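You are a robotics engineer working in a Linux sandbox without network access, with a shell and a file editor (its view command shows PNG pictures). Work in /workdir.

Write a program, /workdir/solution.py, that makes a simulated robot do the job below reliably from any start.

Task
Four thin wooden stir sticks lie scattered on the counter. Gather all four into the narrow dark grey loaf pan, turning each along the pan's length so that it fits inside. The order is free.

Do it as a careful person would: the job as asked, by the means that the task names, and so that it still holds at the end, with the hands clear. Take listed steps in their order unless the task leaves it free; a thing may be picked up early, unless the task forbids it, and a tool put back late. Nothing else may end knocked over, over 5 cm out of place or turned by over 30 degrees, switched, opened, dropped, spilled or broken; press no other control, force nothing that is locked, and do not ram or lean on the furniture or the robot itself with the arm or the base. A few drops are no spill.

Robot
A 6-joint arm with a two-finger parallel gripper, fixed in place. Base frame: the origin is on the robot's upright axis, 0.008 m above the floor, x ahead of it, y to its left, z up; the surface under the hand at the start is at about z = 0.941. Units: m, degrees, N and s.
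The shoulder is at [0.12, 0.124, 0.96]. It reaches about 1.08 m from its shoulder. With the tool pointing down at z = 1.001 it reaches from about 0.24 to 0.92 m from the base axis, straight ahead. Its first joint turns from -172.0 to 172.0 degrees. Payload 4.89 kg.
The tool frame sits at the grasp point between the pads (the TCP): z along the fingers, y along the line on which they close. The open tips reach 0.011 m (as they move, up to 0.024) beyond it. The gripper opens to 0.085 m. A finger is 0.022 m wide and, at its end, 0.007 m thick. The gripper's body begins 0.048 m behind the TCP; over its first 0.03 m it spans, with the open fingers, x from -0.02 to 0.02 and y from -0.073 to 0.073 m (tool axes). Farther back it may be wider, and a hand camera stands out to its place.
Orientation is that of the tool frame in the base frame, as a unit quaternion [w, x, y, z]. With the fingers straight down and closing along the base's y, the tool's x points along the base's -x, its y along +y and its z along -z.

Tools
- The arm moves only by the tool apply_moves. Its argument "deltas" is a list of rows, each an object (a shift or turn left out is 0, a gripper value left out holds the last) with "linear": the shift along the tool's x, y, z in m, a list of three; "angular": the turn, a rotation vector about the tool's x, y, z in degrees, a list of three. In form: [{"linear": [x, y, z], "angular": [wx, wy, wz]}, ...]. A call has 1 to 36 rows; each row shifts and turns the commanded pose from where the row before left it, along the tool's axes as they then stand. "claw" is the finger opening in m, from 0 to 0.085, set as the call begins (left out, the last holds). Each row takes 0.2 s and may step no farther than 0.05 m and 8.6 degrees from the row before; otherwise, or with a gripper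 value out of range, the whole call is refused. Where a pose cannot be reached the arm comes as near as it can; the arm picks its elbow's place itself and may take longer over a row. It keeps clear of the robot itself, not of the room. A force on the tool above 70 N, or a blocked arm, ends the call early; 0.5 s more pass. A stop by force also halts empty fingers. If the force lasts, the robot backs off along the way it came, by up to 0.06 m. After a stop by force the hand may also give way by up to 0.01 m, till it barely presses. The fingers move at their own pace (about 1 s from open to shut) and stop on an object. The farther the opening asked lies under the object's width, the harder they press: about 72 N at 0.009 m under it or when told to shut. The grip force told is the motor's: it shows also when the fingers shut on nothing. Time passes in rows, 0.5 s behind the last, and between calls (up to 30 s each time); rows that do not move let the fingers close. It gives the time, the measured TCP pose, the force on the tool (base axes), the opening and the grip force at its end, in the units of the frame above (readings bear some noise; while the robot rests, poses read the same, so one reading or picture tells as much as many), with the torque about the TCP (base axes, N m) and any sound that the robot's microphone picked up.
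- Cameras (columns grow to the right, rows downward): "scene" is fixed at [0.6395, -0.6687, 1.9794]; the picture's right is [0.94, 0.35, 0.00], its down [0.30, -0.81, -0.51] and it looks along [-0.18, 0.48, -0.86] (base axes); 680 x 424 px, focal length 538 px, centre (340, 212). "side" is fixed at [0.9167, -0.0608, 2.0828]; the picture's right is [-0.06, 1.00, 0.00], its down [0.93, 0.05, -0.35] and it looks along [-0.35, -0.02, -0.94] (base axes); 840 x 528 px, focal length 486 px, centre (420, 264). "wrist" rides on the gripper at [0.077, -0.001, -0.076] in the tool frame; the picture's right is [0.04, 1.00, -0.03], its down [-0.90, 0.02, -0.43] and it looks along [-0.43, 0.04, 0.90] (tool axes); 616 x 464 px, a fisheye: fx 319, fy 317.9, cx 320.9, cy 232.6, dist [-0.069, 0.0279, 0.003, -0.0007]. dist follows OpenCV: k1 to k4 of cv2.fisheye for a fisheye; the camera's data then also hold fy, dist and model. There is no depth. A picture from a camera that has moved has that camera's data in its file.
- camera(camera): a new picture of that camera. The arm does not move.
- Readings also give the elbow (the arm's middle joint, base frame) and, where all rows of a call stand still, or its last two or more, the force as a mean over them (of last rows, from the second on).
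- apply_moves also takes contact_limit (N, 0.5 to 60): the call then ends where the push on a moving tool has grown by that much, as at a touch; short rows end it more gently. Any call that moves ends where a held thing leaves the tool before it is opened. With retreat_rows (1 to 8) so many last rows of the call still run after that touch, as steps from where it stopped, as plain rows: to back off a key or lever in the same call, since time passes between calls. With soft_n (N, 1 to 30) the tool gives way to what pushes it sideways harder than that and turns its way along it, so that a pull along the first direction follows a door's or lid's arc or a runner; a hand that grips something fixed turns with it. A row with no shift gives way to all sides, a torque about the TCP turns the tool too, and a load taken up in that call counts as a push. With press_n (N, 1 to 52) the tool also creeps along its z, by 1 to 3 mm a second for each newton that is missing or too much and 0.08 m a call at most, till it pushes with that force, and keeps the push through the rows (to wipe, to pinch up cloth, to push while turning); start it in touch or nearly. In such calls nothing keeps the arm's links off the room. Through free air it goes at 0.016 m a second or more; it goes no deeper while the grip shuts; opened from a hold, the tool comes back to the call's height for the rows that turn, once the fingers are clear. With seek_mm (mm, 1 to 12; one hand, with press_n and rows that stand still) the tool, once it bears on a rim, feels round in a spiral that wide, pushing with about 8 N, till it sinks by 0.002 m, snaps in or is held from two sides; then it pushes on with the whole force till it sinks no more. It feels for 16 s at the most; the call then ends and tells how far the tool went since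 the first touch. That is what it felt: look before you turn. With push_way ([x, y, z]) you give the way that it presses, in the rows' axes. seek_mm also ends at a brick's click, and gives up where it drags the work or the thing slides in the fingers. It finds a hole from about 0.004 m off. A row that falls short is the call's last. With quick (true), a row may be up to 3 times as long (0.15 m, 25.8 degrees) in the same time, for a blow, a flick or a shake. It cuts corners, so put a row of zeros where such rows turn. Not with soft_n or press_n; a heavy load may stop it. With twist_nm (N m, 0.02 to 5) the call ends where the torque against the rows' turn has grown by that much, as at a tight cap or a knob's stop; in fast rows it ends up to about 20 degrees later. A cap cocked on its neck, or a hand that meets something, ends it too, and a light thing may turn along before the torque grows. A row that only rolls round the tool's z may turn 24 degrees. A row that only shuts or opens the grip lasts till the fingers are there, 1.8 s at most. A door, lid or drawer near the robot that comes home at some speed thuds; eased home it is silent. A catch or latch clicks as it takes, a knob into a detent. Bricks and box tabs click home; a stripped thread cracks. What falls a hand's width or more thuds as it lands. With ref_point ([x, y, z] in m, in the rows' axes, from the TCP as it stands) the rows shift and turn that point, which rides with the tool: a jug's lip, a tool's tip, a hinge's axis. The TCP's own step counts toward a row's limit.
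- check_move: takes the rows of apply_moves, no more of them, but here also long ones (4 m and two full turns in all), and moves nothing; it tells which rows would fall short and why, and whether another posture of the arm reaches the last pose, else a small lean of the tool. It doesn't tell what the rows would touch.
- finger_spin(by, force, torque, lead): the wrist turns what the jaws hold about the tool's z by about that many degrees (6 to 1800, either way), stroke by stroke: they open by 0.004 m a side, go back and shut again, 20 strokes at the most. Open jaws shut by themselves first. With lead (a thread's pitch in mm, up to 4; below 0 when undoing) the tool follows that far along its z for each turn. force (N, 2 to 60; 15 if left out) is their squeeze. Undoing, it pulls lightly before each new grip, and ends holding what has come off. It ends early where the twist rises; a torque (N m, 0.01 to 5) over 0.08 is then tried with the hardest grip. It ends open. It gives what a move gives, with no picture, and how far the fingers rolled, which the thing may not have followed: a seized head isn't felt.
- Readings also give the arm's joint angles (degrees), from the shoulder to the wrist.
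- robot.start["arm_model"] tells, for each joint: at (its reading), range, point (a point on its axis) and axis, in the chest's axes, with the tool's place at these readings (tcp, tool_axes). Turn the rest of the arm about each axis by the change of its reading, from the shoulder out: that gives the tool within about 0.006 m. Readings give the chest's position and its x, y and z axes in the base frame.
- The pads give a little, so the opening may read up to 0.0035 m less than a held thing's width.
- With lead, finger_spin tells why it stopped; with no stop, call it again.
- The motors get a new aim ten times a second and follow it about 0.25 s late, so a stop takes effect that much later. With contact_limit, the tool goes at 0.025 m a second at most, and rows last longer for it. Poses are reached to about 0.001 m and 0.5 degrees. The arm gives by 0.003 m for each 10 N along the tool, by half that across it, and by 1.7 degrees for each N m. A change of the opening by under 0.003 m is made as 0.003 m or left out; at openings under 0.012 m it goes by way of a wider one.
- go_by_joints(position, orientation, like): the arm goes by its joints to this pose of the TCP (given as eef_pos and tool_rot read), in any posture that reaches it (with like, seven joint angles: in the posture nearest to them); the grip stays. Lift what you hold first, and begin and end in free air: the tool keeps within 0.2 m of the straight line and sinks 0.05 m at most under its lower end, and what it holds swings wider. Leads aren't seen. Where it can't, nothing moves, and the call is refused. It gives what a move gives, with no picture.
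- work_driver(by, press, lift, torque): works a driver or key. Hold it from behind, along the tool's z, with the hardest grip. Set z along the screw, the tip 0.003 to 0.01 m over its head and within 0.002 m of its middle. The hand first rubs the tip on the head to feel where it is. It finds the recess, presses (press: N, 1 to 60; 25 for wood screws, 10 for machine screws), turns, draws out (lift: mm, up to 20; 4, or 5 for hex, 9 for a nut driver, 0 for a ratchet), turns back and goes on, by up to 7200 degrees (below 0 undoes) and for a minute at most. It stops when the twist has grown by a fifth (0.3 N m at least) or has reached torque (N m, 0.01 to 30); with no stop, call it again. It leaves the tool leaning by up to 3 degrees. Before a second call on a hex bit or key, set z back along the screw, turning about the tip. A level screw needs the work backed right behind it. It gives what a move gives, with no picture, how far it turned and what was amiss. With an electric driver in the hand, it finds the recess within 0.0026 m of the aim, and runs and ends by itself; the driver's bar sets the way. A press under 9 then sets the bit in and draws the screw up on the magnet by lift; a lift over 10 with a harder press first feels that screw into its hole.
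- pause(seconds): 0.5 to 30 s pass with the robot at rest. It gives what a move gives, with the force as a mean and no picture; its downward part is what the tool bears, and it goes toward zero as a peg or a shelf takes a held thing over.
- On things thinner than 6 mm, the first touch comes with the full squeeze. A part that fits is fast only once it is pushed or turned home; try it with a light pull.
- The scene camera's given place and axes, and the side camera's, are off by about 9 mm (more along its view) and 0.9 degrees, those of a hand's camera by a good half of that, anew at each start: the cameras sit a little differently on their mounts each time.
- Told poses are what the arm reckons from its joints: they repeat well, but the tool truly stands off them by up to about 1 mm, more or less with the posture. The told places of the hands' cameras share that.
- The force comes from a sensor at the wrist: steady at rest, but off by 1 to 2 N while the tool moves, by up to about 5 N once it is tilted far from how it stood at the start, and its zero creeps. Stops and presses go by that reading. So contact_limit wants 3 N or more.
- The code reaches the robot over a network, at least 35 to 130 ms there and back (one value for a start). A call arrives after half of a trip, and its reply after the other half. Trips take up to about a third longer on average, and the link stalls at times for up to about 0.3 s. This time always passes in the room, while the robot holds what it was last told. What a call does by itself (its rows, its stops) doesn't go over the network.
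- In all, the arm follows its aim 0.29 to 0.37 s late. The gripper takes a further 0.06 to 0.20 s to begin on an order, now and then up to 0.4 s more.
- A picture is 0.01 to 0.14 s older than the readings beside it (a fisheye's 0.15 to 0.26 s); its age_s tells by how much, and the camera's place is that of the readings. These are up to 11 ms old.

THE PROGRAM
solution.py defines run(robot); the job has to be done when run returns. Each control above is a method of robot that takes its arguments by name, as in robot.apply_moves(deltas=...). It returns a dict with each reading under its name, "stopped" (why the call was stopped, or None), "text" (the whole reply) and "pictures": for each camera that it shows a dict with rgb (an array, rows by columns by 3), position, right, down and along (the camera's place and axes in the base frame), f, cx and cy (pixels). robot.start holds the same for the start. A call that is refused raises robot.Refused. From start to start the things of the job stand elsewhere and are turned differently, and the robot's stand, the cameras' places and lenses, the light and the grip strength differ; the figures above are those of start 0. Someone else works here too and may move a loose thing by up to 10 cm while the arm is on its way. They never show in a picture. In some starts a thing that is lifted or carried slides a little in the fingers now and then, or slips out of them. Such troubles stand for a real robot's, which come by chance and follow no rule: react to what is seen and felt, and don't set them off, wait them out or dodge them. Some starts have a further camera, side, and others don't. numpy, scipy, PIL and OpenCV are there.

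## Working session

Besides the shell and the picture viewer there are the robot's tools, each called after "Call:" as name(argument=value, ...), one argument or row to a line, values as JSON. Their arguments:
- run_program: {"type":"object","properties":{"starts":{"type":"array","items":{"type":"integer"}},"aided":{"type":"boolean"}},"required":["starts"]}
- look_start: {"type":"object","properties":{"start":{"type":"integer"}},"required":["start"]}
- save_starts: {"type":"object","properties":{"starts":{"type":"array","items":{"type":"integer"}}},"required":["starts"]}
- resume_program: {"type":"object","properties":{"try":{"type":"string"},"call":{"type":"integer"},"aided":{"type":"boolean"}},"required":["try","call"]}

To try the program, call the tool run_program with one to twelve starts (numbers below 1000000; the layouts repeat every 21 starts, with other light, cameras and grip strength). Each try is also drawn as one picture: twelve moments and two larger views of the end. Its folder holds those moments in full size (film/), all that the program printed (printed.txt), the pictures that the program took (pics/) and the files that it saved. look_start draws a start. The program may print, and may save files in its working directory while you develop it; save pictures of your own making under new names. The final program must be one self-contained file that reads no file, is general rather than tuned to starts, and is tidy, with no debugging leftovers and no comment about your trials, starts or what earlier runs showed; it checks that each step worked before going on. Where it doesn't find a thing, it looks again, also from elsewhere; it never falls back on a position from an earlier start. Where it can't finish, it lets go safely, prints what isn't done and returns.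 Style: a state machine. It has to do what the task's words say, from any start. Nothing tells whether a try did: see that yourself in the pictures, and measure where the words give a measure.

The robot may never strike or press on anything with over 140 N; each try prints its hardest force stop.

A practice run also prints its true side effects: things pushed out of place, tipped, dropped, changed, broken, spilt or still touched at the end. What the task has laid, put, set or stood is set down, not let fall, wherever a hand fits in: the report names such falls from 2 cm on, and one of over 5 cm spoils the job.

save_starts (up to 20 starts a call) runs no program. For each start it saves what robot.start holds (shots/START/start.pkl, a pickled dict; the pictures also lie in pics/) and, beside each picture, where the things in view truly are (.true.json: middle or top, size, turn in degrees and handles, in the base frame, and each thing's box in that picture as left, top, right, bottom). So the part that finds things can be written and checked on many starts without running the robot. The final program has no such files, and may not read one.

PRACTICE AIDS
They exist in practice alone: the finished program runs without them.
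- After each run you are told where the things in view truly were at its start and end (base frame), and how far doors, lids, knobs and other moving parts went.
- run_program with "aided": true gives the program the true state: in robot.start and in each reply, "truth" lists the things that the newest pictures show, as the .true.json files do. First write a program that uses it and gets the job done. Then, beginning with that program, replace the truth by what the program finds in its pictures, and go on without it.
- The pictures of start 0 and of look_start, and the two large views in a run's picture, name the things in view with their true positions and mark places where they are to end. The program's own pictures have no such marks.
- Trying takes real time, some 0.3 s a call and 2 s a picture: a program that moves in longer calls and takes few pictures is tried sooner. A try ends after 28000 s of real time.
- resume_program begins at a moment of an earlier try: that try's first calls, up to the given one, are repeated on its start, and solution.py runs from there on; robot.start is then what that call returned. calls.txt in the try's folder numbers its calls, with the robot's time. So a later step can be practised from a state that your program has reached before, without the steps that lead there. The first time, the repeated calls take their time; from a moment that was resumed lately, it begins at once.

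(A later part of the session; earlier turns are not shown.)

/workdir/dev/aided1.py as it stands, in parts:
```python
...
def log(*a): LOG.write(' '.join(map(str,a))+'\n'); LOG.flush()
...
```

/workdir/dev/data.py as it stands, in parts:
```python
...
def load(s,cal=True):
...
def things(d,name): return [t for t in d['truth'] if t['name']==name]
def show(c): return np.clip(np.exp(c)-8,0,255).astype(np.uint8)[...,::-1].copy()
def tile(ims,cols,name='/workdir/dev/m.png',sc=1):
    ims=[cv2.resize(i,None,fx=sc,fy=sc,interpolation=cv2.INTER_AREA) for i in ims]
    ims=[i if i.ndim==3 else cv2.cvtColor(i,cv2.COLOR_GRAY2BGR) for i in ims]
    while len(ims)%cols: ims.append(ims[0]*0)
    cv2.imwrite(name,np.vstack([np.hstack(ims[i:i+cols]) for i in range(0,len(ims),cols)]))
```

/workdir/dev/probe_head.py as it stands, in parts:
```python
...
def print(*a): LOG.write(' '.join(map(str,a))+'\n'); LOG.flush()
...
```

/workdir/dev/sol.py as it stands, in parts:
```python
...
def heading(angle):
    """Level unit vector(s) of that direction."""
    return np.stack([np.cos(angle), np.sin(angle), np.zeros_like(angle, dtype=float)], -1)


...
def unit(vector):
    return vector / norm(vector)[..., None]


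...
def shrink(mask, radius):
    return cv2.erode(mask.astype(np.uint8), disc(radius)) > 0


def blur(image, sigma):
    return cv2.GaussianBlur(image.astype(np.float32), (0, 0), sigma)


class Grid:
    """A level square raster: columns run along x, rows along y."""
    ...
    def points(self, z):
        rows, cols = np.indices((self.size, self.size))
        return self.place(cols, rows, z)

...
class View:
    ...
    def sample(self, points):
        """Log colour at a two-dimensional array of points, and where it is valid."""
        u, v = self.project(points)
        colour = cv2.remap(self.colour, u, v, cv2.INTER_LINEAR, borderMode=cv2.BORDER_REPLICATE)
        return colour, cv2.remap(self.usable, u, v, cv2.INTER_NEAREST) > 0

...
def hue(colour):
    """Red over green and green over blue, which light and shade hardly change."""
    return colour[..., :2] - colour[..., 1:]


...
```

```bash
cd /workdir; cat dev/p2_counter.py; cat dev/data.py; cat dev/t_ncc.py; cat dev/aided1.py
```

```text
# ---------------------------------------------------------------- the counter

def hue(colour):
    """Red over green and green over blue, which light and shade hardly change."""
    return colour[..., :2] - colour[..., 1:]


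class Counter:
    """The counter's height, colour and extent, learnt from spots that are known to lie on it."""

    def __init__(self, z, views, spots):
        self.z = z
        self.grid = Grid(spots.mean(0), 0.8, 0.005)
        samples = [view.sample(spots[None]) for view in views]
        self.colour = np.median(np.concatenate([colour[valid] for colour, valid in samples]), 0)
        self.extent = self.grid.hull(spots)
        for _ in range(2):
            bare, seen = np.sum([self.look(view) for view in views], 0)
            self.bare = grow(shrink((bare >= 2) & (bare >= 0.5 * seen), 3), 3)
            labels = ndimage.label(grow(self.bare, 4))[0]
            self.bare &= labels == np.bincount(labels[self.bare]).argmax()
            self.extent = self.grid.hull(self.grid.points(z)[self.bare])

    def resembles(self, colour):
        """Whether colours could be the counter's, in light or in shade."""
        red, blue = np.moveaxis(hue(colour) - hue(self.colour), -1, 0)
        light = colour[..., 1] - self.colour[1]
        glare = colour[..., 0] > np.log(240)
        return (light > -1.1) & (abs(blue + 0.06) < 0.25) & (glare | (abs(red - 0.6 * blue) < 0.13))

    def look(self, view):
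        """Cells where a view shows the bare counter, and cells that it shows at all."""
        points = self.grid.points(self.z)
        colour, seen = view.sample(points)
        seen &= unit(view.position - points)[..., 2] > 0.3
        labels = cv2.remap(view.regions, *view.project(points), cv2.INTER_NEAREST).astype(int) * seen
        alike = self.resembles(colour)
        area = np.bincount(labels.ravel())
        fitting = np.bincount(labels.ravel(), (alike & self.extent).ravel())
        is_counter = (fitting > 0.5 * area) & (area * self.grid.cell ** 2 > 0.012)
        return is_counter[labels] & (labels > 0) & alike, seen


import pickle,glob,numpy as np,os,sys,time,cv2
src=''.join(open(f).read() for f in sorted(glob.glob('/workdir/dev/p[0-9]_*.py')))
open('/workdir/dev/sol.py','w').write(src.rstrip()+'\n')
from sol import *
np.set_printoptions(suppress=True,precision=4,linewidth=200)
RUNS={int(f.split('start')[1]):f for f in sorted(glob.glob('/workdir/runs/006_*')+glob.glob('/workdir/runs/009_*'))}
RUNS=dict(sorted(RUNS.items()))
def load(s,cal=True):
    D=pickle.load(open(RUNS[s]+'/data.pkl','rb')); fix={c:np.zeros(6) for c in('wrist','scene','side')}
    for d in D:
        r=d['read']; q=r['tool_rot']
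        tool=(np.array(r['eef_pos']),Rotation.from_quat(q[1:]+q[:1]).as_matrix(),r['gripper_width']) if d['cam']=='wrist' else None
        d['view']=View(d['pic'],fix[d['cam']],tool)
    z=None
    if cal: c=np.load(f'/workdir/dev/cal{s}.npy'); fix['wrist'][:]=c[:6]; z=c[6]
    return D,z
def things(d,name): return [t for t in d['truth'] if t['name']==name]
def show(c): return np.clip(np.exp(c)-8,0,255).astype(np.uint8)[...,::-1].copy()
def tile(ims,cols,name='/workdir/dev/m.png',sc=1):
    ims=[cv2.resize(i,None,fx=sc,fy=sc,interpolation=cv2.INTER_AREA) for i in ims]
    ims=[i if i.ndim==3 else cv2.cvtColor(i,cv2.COLOR_GRAY2BGR) for i in ims]
    while len(ims)%cols: ims.append(ims[0]*0)
    cv2.imwrite(name,np.vstack([np.hstack(ims[i:i+cols]) for i in range(0,len(ims),cols)]))
from data import *
ims=[]
for s in map(int,sys.argv[1:]):
    D,z=load(s); V=[d['view'] for d in D if d['cam']=='wrist' and d['tag'] in('up','survey')]
    G=Grid((.6,-.15),.64,.002)
    def tex(v):
        c,valid=v.sample(G.points(z)); g=c.mean(-1); d=blur(g,1)-blur(g,3); valid=shrink(valid,4)
        w=valid*unit(v.position-G.points(z))[...,2]**3
        return d/np.sqrt(blur(d*d,3)+3e-6),w
    T=[tex(v) for v in V]; S=sum(t*w for t,w in T)
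    num=blur(S*S-sum((t*w)**2 for t,w in T),6); den=blur(sum(w for t,w in T)**2-sum(w*w for t,w in T),6)+.01
    ims.append(np.clip(num/den*400,0,255).astype(np.uint8))
    for i in (2,5,7):
        t,w=T[i]; O=S-t*w; O/=np.sqrt(blur(O*O,4)+1e-3)
        ims.append(np.clip(blur(t*O*(w>.02),6)*400,0,255).astype(np.uint8))
tile(ims,4,sc=.5)
import numpy as np, pickle
from scipy.spatial.transform import Rotation as Rot
LOG=open('log.txt','w')
def log(*a): LOG.write(' '.join(map(str,a))+'\n'); LOG.flush()
TIP=0.0235; AX=np.array([0.06,0,0.96])
def Rof(q): return Rot.from_quat([q[1],q[2],q[3],q[0]]).as_matrix()
def down(a):
    x=np.array([np.cos(a),np.sin(a),0]); z=np.array([0,0,-1.]); return np.c_[x,np.cross(z,x),z]
def wrap(a): return (a+np.pi)%(2*np.pi)-np.pi
def q1of(w): d=w-AX; return np.arctan2(d[1],d[0])-np.arcsin(0.134/np.hypot(d[0],d[1]))
def reach(tip,R):
    w=tip-R[:,2]*(TIP+0.242); q=q1of(w); n=np.array([-np.sin(q),np.cos(q),0]); u=np.cross(R[:,2],n); u/=np.linalg.norm(u)
    return np.linalg.norm(w-0.1*u-0.134*n-AX)
def pose(tip,yaw):
    q=q1of(tip); n=np.array([-np.sin(q),np.cos(q),0])
    for l in np.arange(0,50,.25):
        R=Rot.from_rotvec(-n*np.radians(l)).as_matrix()@down(yaw)
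        if reach(tip,R)<0.810: break
    return R,l
def unwrap(tip,yaw): q=q1of(tip)+np.pi; return q+wrap(yaw-q)
def run(robot):
    S={'r':robot.start}; data=[]; known={}
    def now():
        R=Rof(S['r']['tool_rot']); tip=np.array(S['r']['eef_pos'])+TIP*R[:,2]
        U=Rot.align_vectors([[0,0,-1]],[R[:,2]])[0].as_matrix()@R
        return tip,unwrap(tip,np.arctan2(U[1,0],U[0,0])),R
    def call(tag,rows,**kw):
        r=robot.apply_moves(deltas=rows,**kw); S['r']=r
        extra=[l for l in r['text'].split('\n') if l.split(':')[0] not in('time','eef_pos','tool_rot','ft_force','moment','gripper_width','grasp_force','joint angles','elbow','chest position','chest axes','mean force',"joints allow a turn about the tool's z of")]
        log(tag,r['time'],r['eef_pos'],r['ft_force'],r['gripper_width'],r['grasp_force'],r['joint angles'],extra); return r
    def go(tag,pts,step=0.035,hold=0,**kw):
        tip,yaw,R=now(); p=tip-TIP*R[:,2]; rows=[]
        for t2,y2 in pts:
            t2=np.array(t2,float); y2=yaw if y2 is None else y2
            n=int(max(1,np.ceil(np.linalg.norm(t2-tip)/step),np.ceil(np.degrees(abs(y2-yaw))/6)))
            while True:
                rr=[];pp,RR=p,R
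                for k in np.arange(1,n+1)/n:
                    t=tip+(t2-tip)*k; R2,_=pose(t,yaw+(y2-yaw)*k); p2=t-TIP*R2[:,2]
                    rr.append({'linear':(RR.T@(p2-pp)).tolist(),'angular':Rot.from_matrix(RR.T@R2).as_rotvec(degrees=True).tolist()}); pp,RR=p2,R2
                if max(np.linalg.norm(x['angular']) for x in rr)<8: break
                n+=1
            rows+=rr; p,R,tip,yaw=pp,RR,t2,y2
        rows+=[{'linear':[0,0,0]}]*hold
        for i in range(0,len(rows),36):
            r=call(tag,rows[i:i+36],**kw)
            if r['stopped']: break
        return r
    def cam(tag,c='wrist'):
        r=robot.camera(camera=c); data.append(dict(tag=tag,cam=c,pic=r['pictures'][c],truth=r['truth'],read={k:v for k,v in S['r'].items() if k not in('pictures','truth')}))
        for t in r['truth']:
            if 'size' in t and t['name']!='stir stick': known[t['name']]=t
        log('   cam',tag,c,[(t['centre'],t['yaw'],t['tilt']) for t in r['truth'] if t['name'] in('stir stick','loaf pan')])
        return r['truth']
    def sticks(T): return [t for t in T if t['name']=='stir stick']
    def best(c,a,offs):
        out=[]
        for o in offs:
            for yaw in (a,a+np.pi):
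                x=np.array([np.cos(yaw),np.sin(yaw),0]); y=np.array([-x[1],x[0],0]); p=c+o*x; yaw=unwrap(p,yaw); j=abs(np.degrees(yaw-q1of(p)-np.pi))
                if j>160: continue
                cl=0.03
                for t in known.values():
                    if t['foot_top_z'][1]>z0+0.078:
                        for q,rad in ((p+.09*x,.025),(p+.045*y,.022),(p-.045*y,.022),(p-.04*x,.022)):
                            cl=min(cl,np.linalg.norm((q-t['centre'])[:2])-rad-max(t['size'][:2])/2)
                out.append((cl-.2*abs(o)-j*2e-5-pose(p,yaw)[1]*.01,o,p,yaw))
        return max(out,key=lambda x:x[0])[1:]
    for c,p in robot.start['pictures'].items(): data.append(dict(tag='start',cam=c,pic=p,truth=robot.start['truth'],read={k:v for k,v in robot.start.items() if k not in('pictures','truth')}))
    try:
        cam('s','scene'); z0=known['loaf pan']['foot_top_z'][0]; H=z0+0.35
        tip,yaw,R=now(); go('up',[([tip[0],tip[1],tip[2]+.06],None)],hold=2); cam('up')
        for az,r,j in ((20,.42,0),(-20,.36,0),(-60,.40,0),(-60,.66,-80),(-25,.68,-130),(-5,.74,80),(20,.72,110)):
            t=AX+[r*np.cos(np.radians(az)),r*np.sin(np.radians(az)),0]; t[2]=H
            go('survey',[(t,np.radians(az+180-j))],hold=2); cam('survey')
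        n=0
        for it in range(8):
            T=cam('s','scene'); pan=known['loaf pan']
            todo=[t for t in sticks(T) if np.linalg.norm((np.array(t['centre'])-pan['centre'])[:2])>.05 and t['centre'][2]>z0-.02]
            if not todo: break
            s=min(todo,key=lambda t:t['centre'][1]); c=np.array(s['centre']); c[2]=z0
            o,p,yaw=best(c,np.radians(s['yaw']+90),np.arange(-.04,.041,.01))
            tip=now()[0]
            go('over',[([tip[0],tip[1],H-.03],None),([p[0],p[1],H-.03],yaw),(p+[0,0,.16],None)],hold=2,claw=.03); T=cam('over')
            s=min(sticks(T),key=lambda t:np.linalg.norm(t['centre']-c)); c=np.array(s['centre']); c[2]=z0
            o,p,yaw=best(c,np.radians(s['yaw']+90),np.arange(-.04,.041,.01)); log('grasp',o,p,np.degrees(yaw),'lean',pose(p,yaw)[1])
            go('hover',[(p+[0,0,.16],yaw),(p+[0,0,.05],None)],hold=2,step=.025); cam('hover')
            go('low',[(p+[0,0,.008],None)],step=.015,claw=.02)
            go('touch',[(p-[0,0,.006],None)],step=.001,contact_limit=4); cam('touch')
            call('pre',[{'linear':[0,0,.001]}],claw=.0095)
            r=call('close',[{'linear':[0,0,0]}],claw=s['size'][2]*.031-(.0012 if pose(p,yaw)[1]<1 else .0006))
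            r=go('lift',[(p+[0,0,.04],None)],step=.008,hold=2); cam('lift')
            def held(r): return r['gripper_width']>.0045 and r['grasp_force']>.8 and not r['stopped']
            if held(r):
                pc=np.array(pan['centre']); pc[2]=z0; pa=np.radians(pan['yaw']+90+(0,12,-12,6)[n%4])
                _,q,qy=best(pc,pa,[o])
                r=go('carry',[([p[0],p[1],H-.03],None),([q[0],q[1],H-.03],qy),(q+[0,0,.18],None)],hold=2); cam('pan1')
            if held(r):
                pan=known['loaf pan']; pc=np.array(pan['centre']); pc[2]=z0; pa=np.radians(pan['yaw']+90+(0,12,-12,6)[n%4]); _,q,qy=best(pc,pa,[o])
                r=go('above',[(q+[0,0,.18],qy),(q+[0,0,.09],None)],hold=2,step=.02); cam('pan2')
            if held(r):
                r=go('lower',[(q+[0,0,.004],None)],step=.004,contact_limit=3); cam('in')
                call('open',[{'linear':[0,0,-.001]}],claw=.015)
                go('out',[(q+[0,0,.14],None)],step=.02,hold=2); cam('after'); n+=1
            else:
                log('LOST'); cam('lost','scene')
                tip=now()[0]; go('up',[([tip[0],tip[1],max(tip[2],z0+.16)],None)],claw=.03,hold=2); cam('lost')
        tip=now()[0]; go('end',[([tip[0],tip[1],z0+.2],None)],claw=.06,hold=2); cam('end')
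    finally:
        pickle.dump(data,open('data.pkl','wb'))
```

```bash
cd /workdir/dev; cat > t_look.py <<'E'
from data import *
ims=[]
for s in map(int,sys.argv[1:]):
    D,z=load(s); V=[d['view'] for d in D if d['cam']=='wrist' and d['tag'] in('up','survey')]
    G=Grid((.6,-.15),.64,.002)
    C=[];W=[]
    for v in V:
        c,valid=v.sample(G.points(z)); w=valid*unit(v.position-G.points(z))[...,2]**12; C.append(c*w[...,None]);W.append(w)
    ims.append(show(sum(C)/(sum(W)[...,None]+1e-12)))
tile(ims,4,sc=.6)
E
python t_look.py 0 1 2 3 4 5 6 8 9 10 12 13 14 16 17 19
```

```text
(no output)
```

View /workdir/dev/m.png

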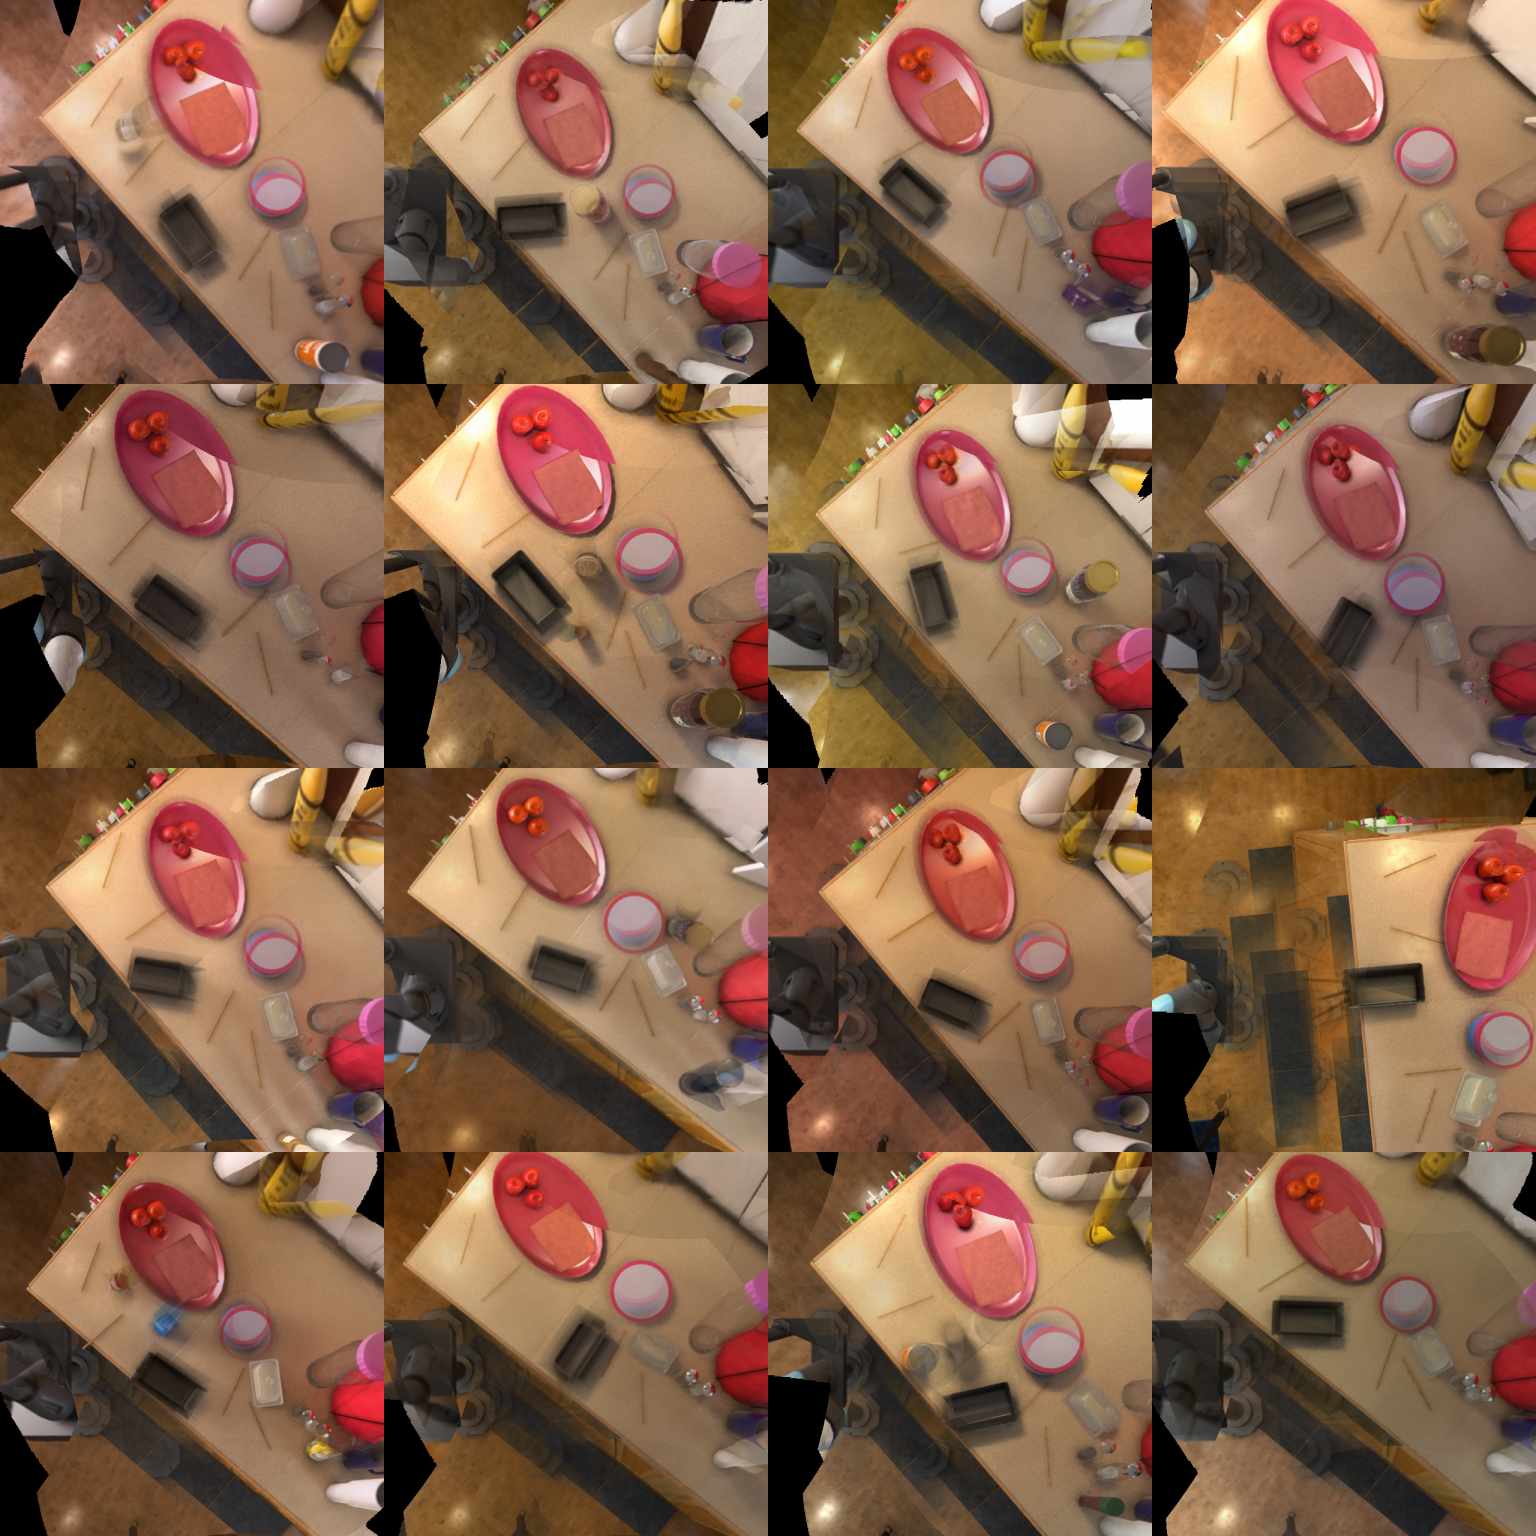

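```bash
cd /workdir/dev
cat > t_ncc2.py <<'E'
from data import *
ims=[]
for s in map(int,sys.argv[1:]):
    D,z=load(s); V=[d['view'] for d in D if d['cam']=='wrist' and d['tag'] in('up','survey')]
    t0=time.time()
    spots=np.load(f'spots{s}.npy'); spots[:,2]=z
    samples = [view.sample(spots[None]) for view in V]
    col = np.median(np.concatenate([colour[valid] for colour, valid in samples]), 0)
    G=Grid((.6,-.15),.64,.002); P=G.points(z); n=G.size//2
    def small(a): return cv2.resize(a.astype(np.float32),(n,n),interpolation=cv2.INTER_AREA)
    T=[];C=[];A=[]
    for v in V:
        c,valid=v.sample(P); g=c.mean(-1); d=blur(g,.9)-blur(g,2.5); valid=shrink(valid,2)&(unit(v.position-P)[...,2]>.45)
        T.append(valid*d/np.sqrt(blur(d*d,2)+3e-6)); C.append(small(c)*small(valid)[...,None])
        red,blue=np.moveaxis(hue(C[-1])-hue(col),-1,0); light=C[-1][...,1]-col[1]; glare=C[-1][...,0]>np.log(240)
        A.append((light > -1.1) & (abs(blue + 0.06) < 0.25) & (glare | (abs(red - 0.6 * blue) < 0.13)))
    N=np.zeros((len(V),n,n))
    for i,j in itertools.combinations(range(len(V)),2):
        c=blur(small(T[i]*T[j]),3); N[i]=np.maximum(N[i],c); N[j]=np.maximum(N[j],c)
    print(s,time.time()-t0)
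    for i in (0,2,3,4,7):
        im=show(C[i]); b=N[i]>.42
        im[b&A[i]]=im[b&A[i]]*.5+np.array([0,127,0]); im[b&~A[i]]=im[b&~A[i]]*.5+np.array([127,0,0]); ims.append(im)
tile(ims,5,sc=1)
E
python t_ncc2.py 0 5 8 17
```

```text
0 0.33821916580200195
5 0.2565348148345947
8 0.2555201053619385
17 0.2545650005340576
```

View /workdir/dev/m.png

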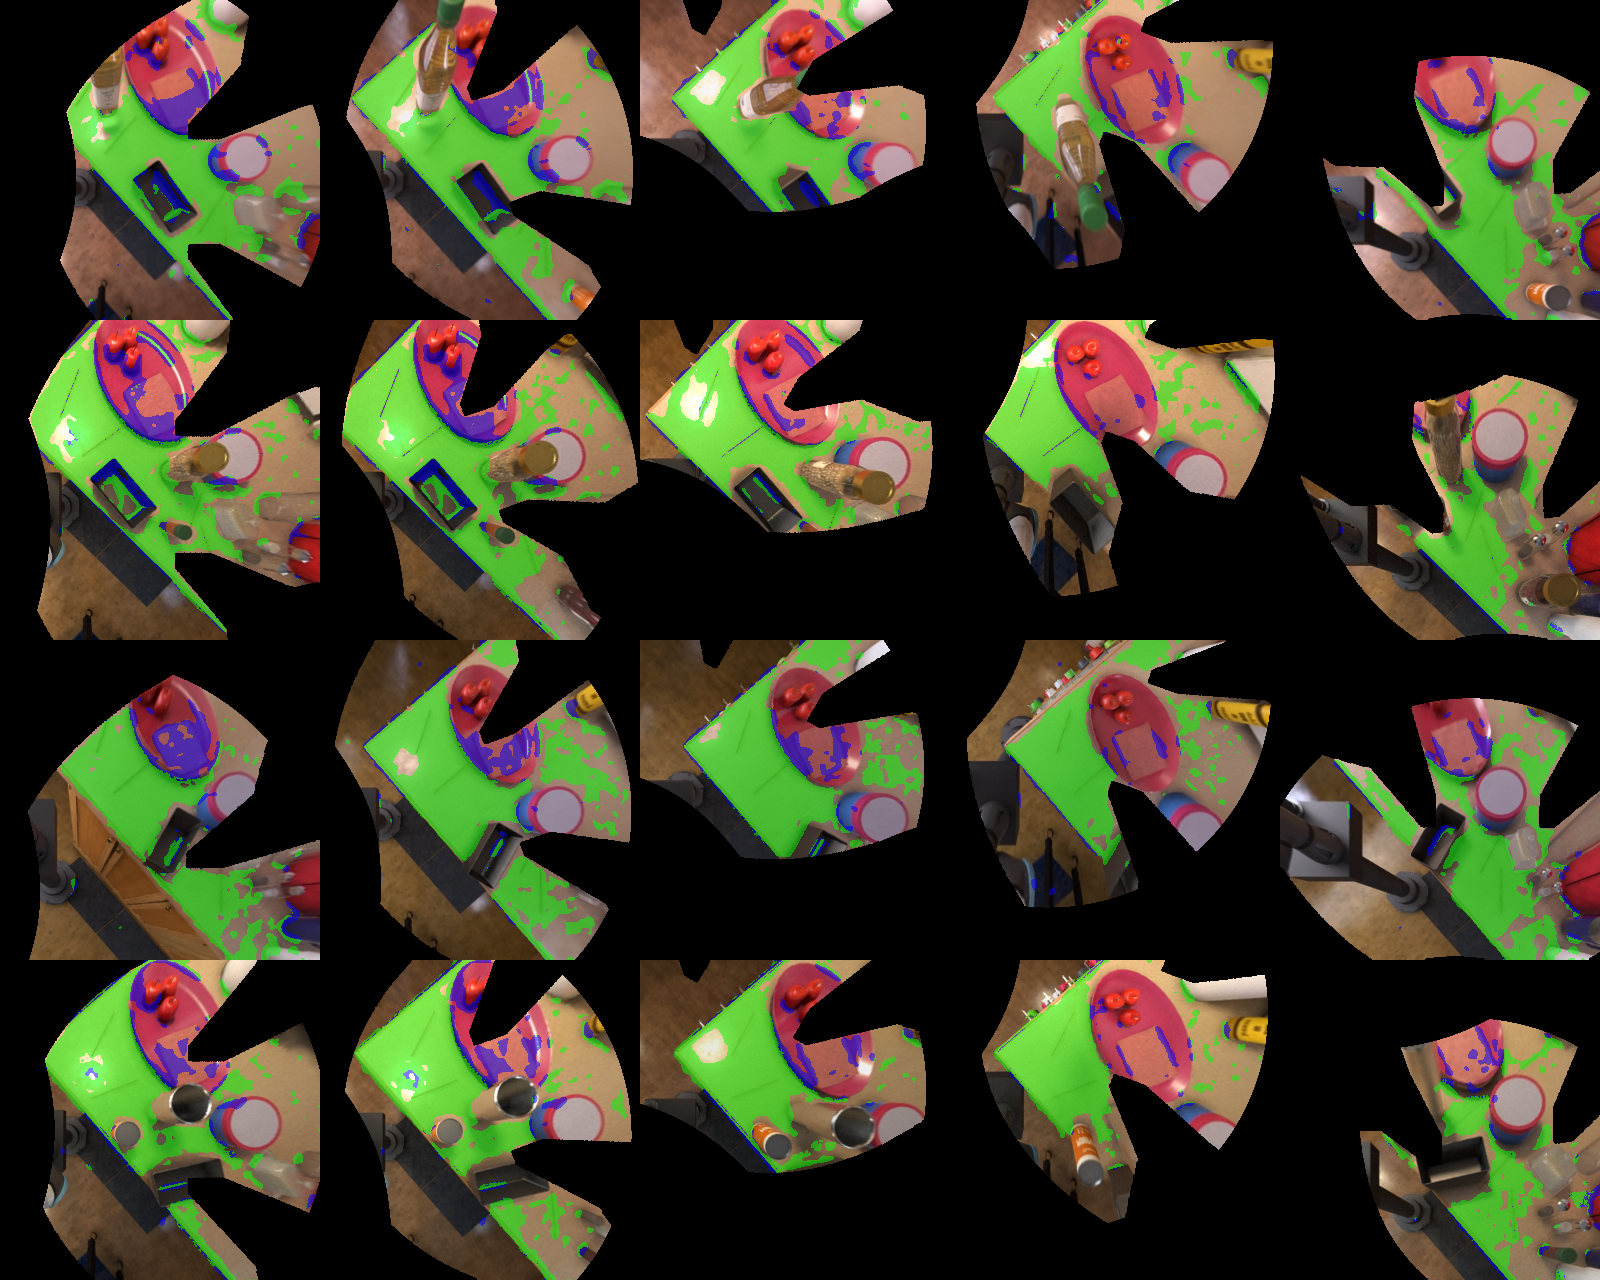

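```bash
cd /workdir/dev; cat > t_rim.py <<'E'
from data import *
ims=[]
for s in map(int,sys.argv[1:]):
    D,z=load(s)
    W=[d for d in D if d['cam']=='wrist' and things(d,'loaf pan')]
    sel=[d for d in W if d['tag']=='survey'][:2]+[d for d in W if d['tag']=='pan1'][:1]+[d for d in W if d['tag']=='pan2'][:2]+[d for d in W if d['tag']=='after'][-1:]
    for d in sel:
        t=things(d,'loaf pan')[0]; c=np.array(t['centre']); c[2]=t['foot_top_z'][1]; a=np.radians(t['yaw']+90); L=max(t['size']); 
        v,u=np.mgrid[-.15:.15:.0007,-.09:.09:.0007]
        P=c+v[...,None]*heading(a)+u[...,None]*heading(a+np.pi/2)
        col,ok=d['view'].sample(P); im=show(col+.3); im[~ok]//=2
        e=(abs(np.maximum(abs(v)-L/2,abs(u)-L/4))<.0004)&((np.round((u+v)/.005)%4)==0); im[e]=(0,255,0); ims.append(im)
    print(t)
tile(ims,6,sc=1)
E
python t_rim.py 2 13 8
```

```text
{'name': 'loaf pan', 'centre': [0.432, -0.139, 0.888], 'size': [0.102, 0.204, 0.065], 'yaw': -48.0, 'tilt': 0, 'foot_top_z': [0.855, 0.92]}
{'name': 'loaf pan', 'centre': [0.738, -0.051, 0.978], 'size': [0.113, 0.226, 0.072], 'yaw': 85.0, 'tilt': 0, 'foot_top_z': [0.942, 1.014]}
{'name': 'loaf pan', 'centre': [0.615, 0.047, 0.903], 'size': [0.106, 0.211, 0.067], 'yaw': -151.0, 'tilt': 0, 'foot_top_z': [0.869, 0.936]}
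```

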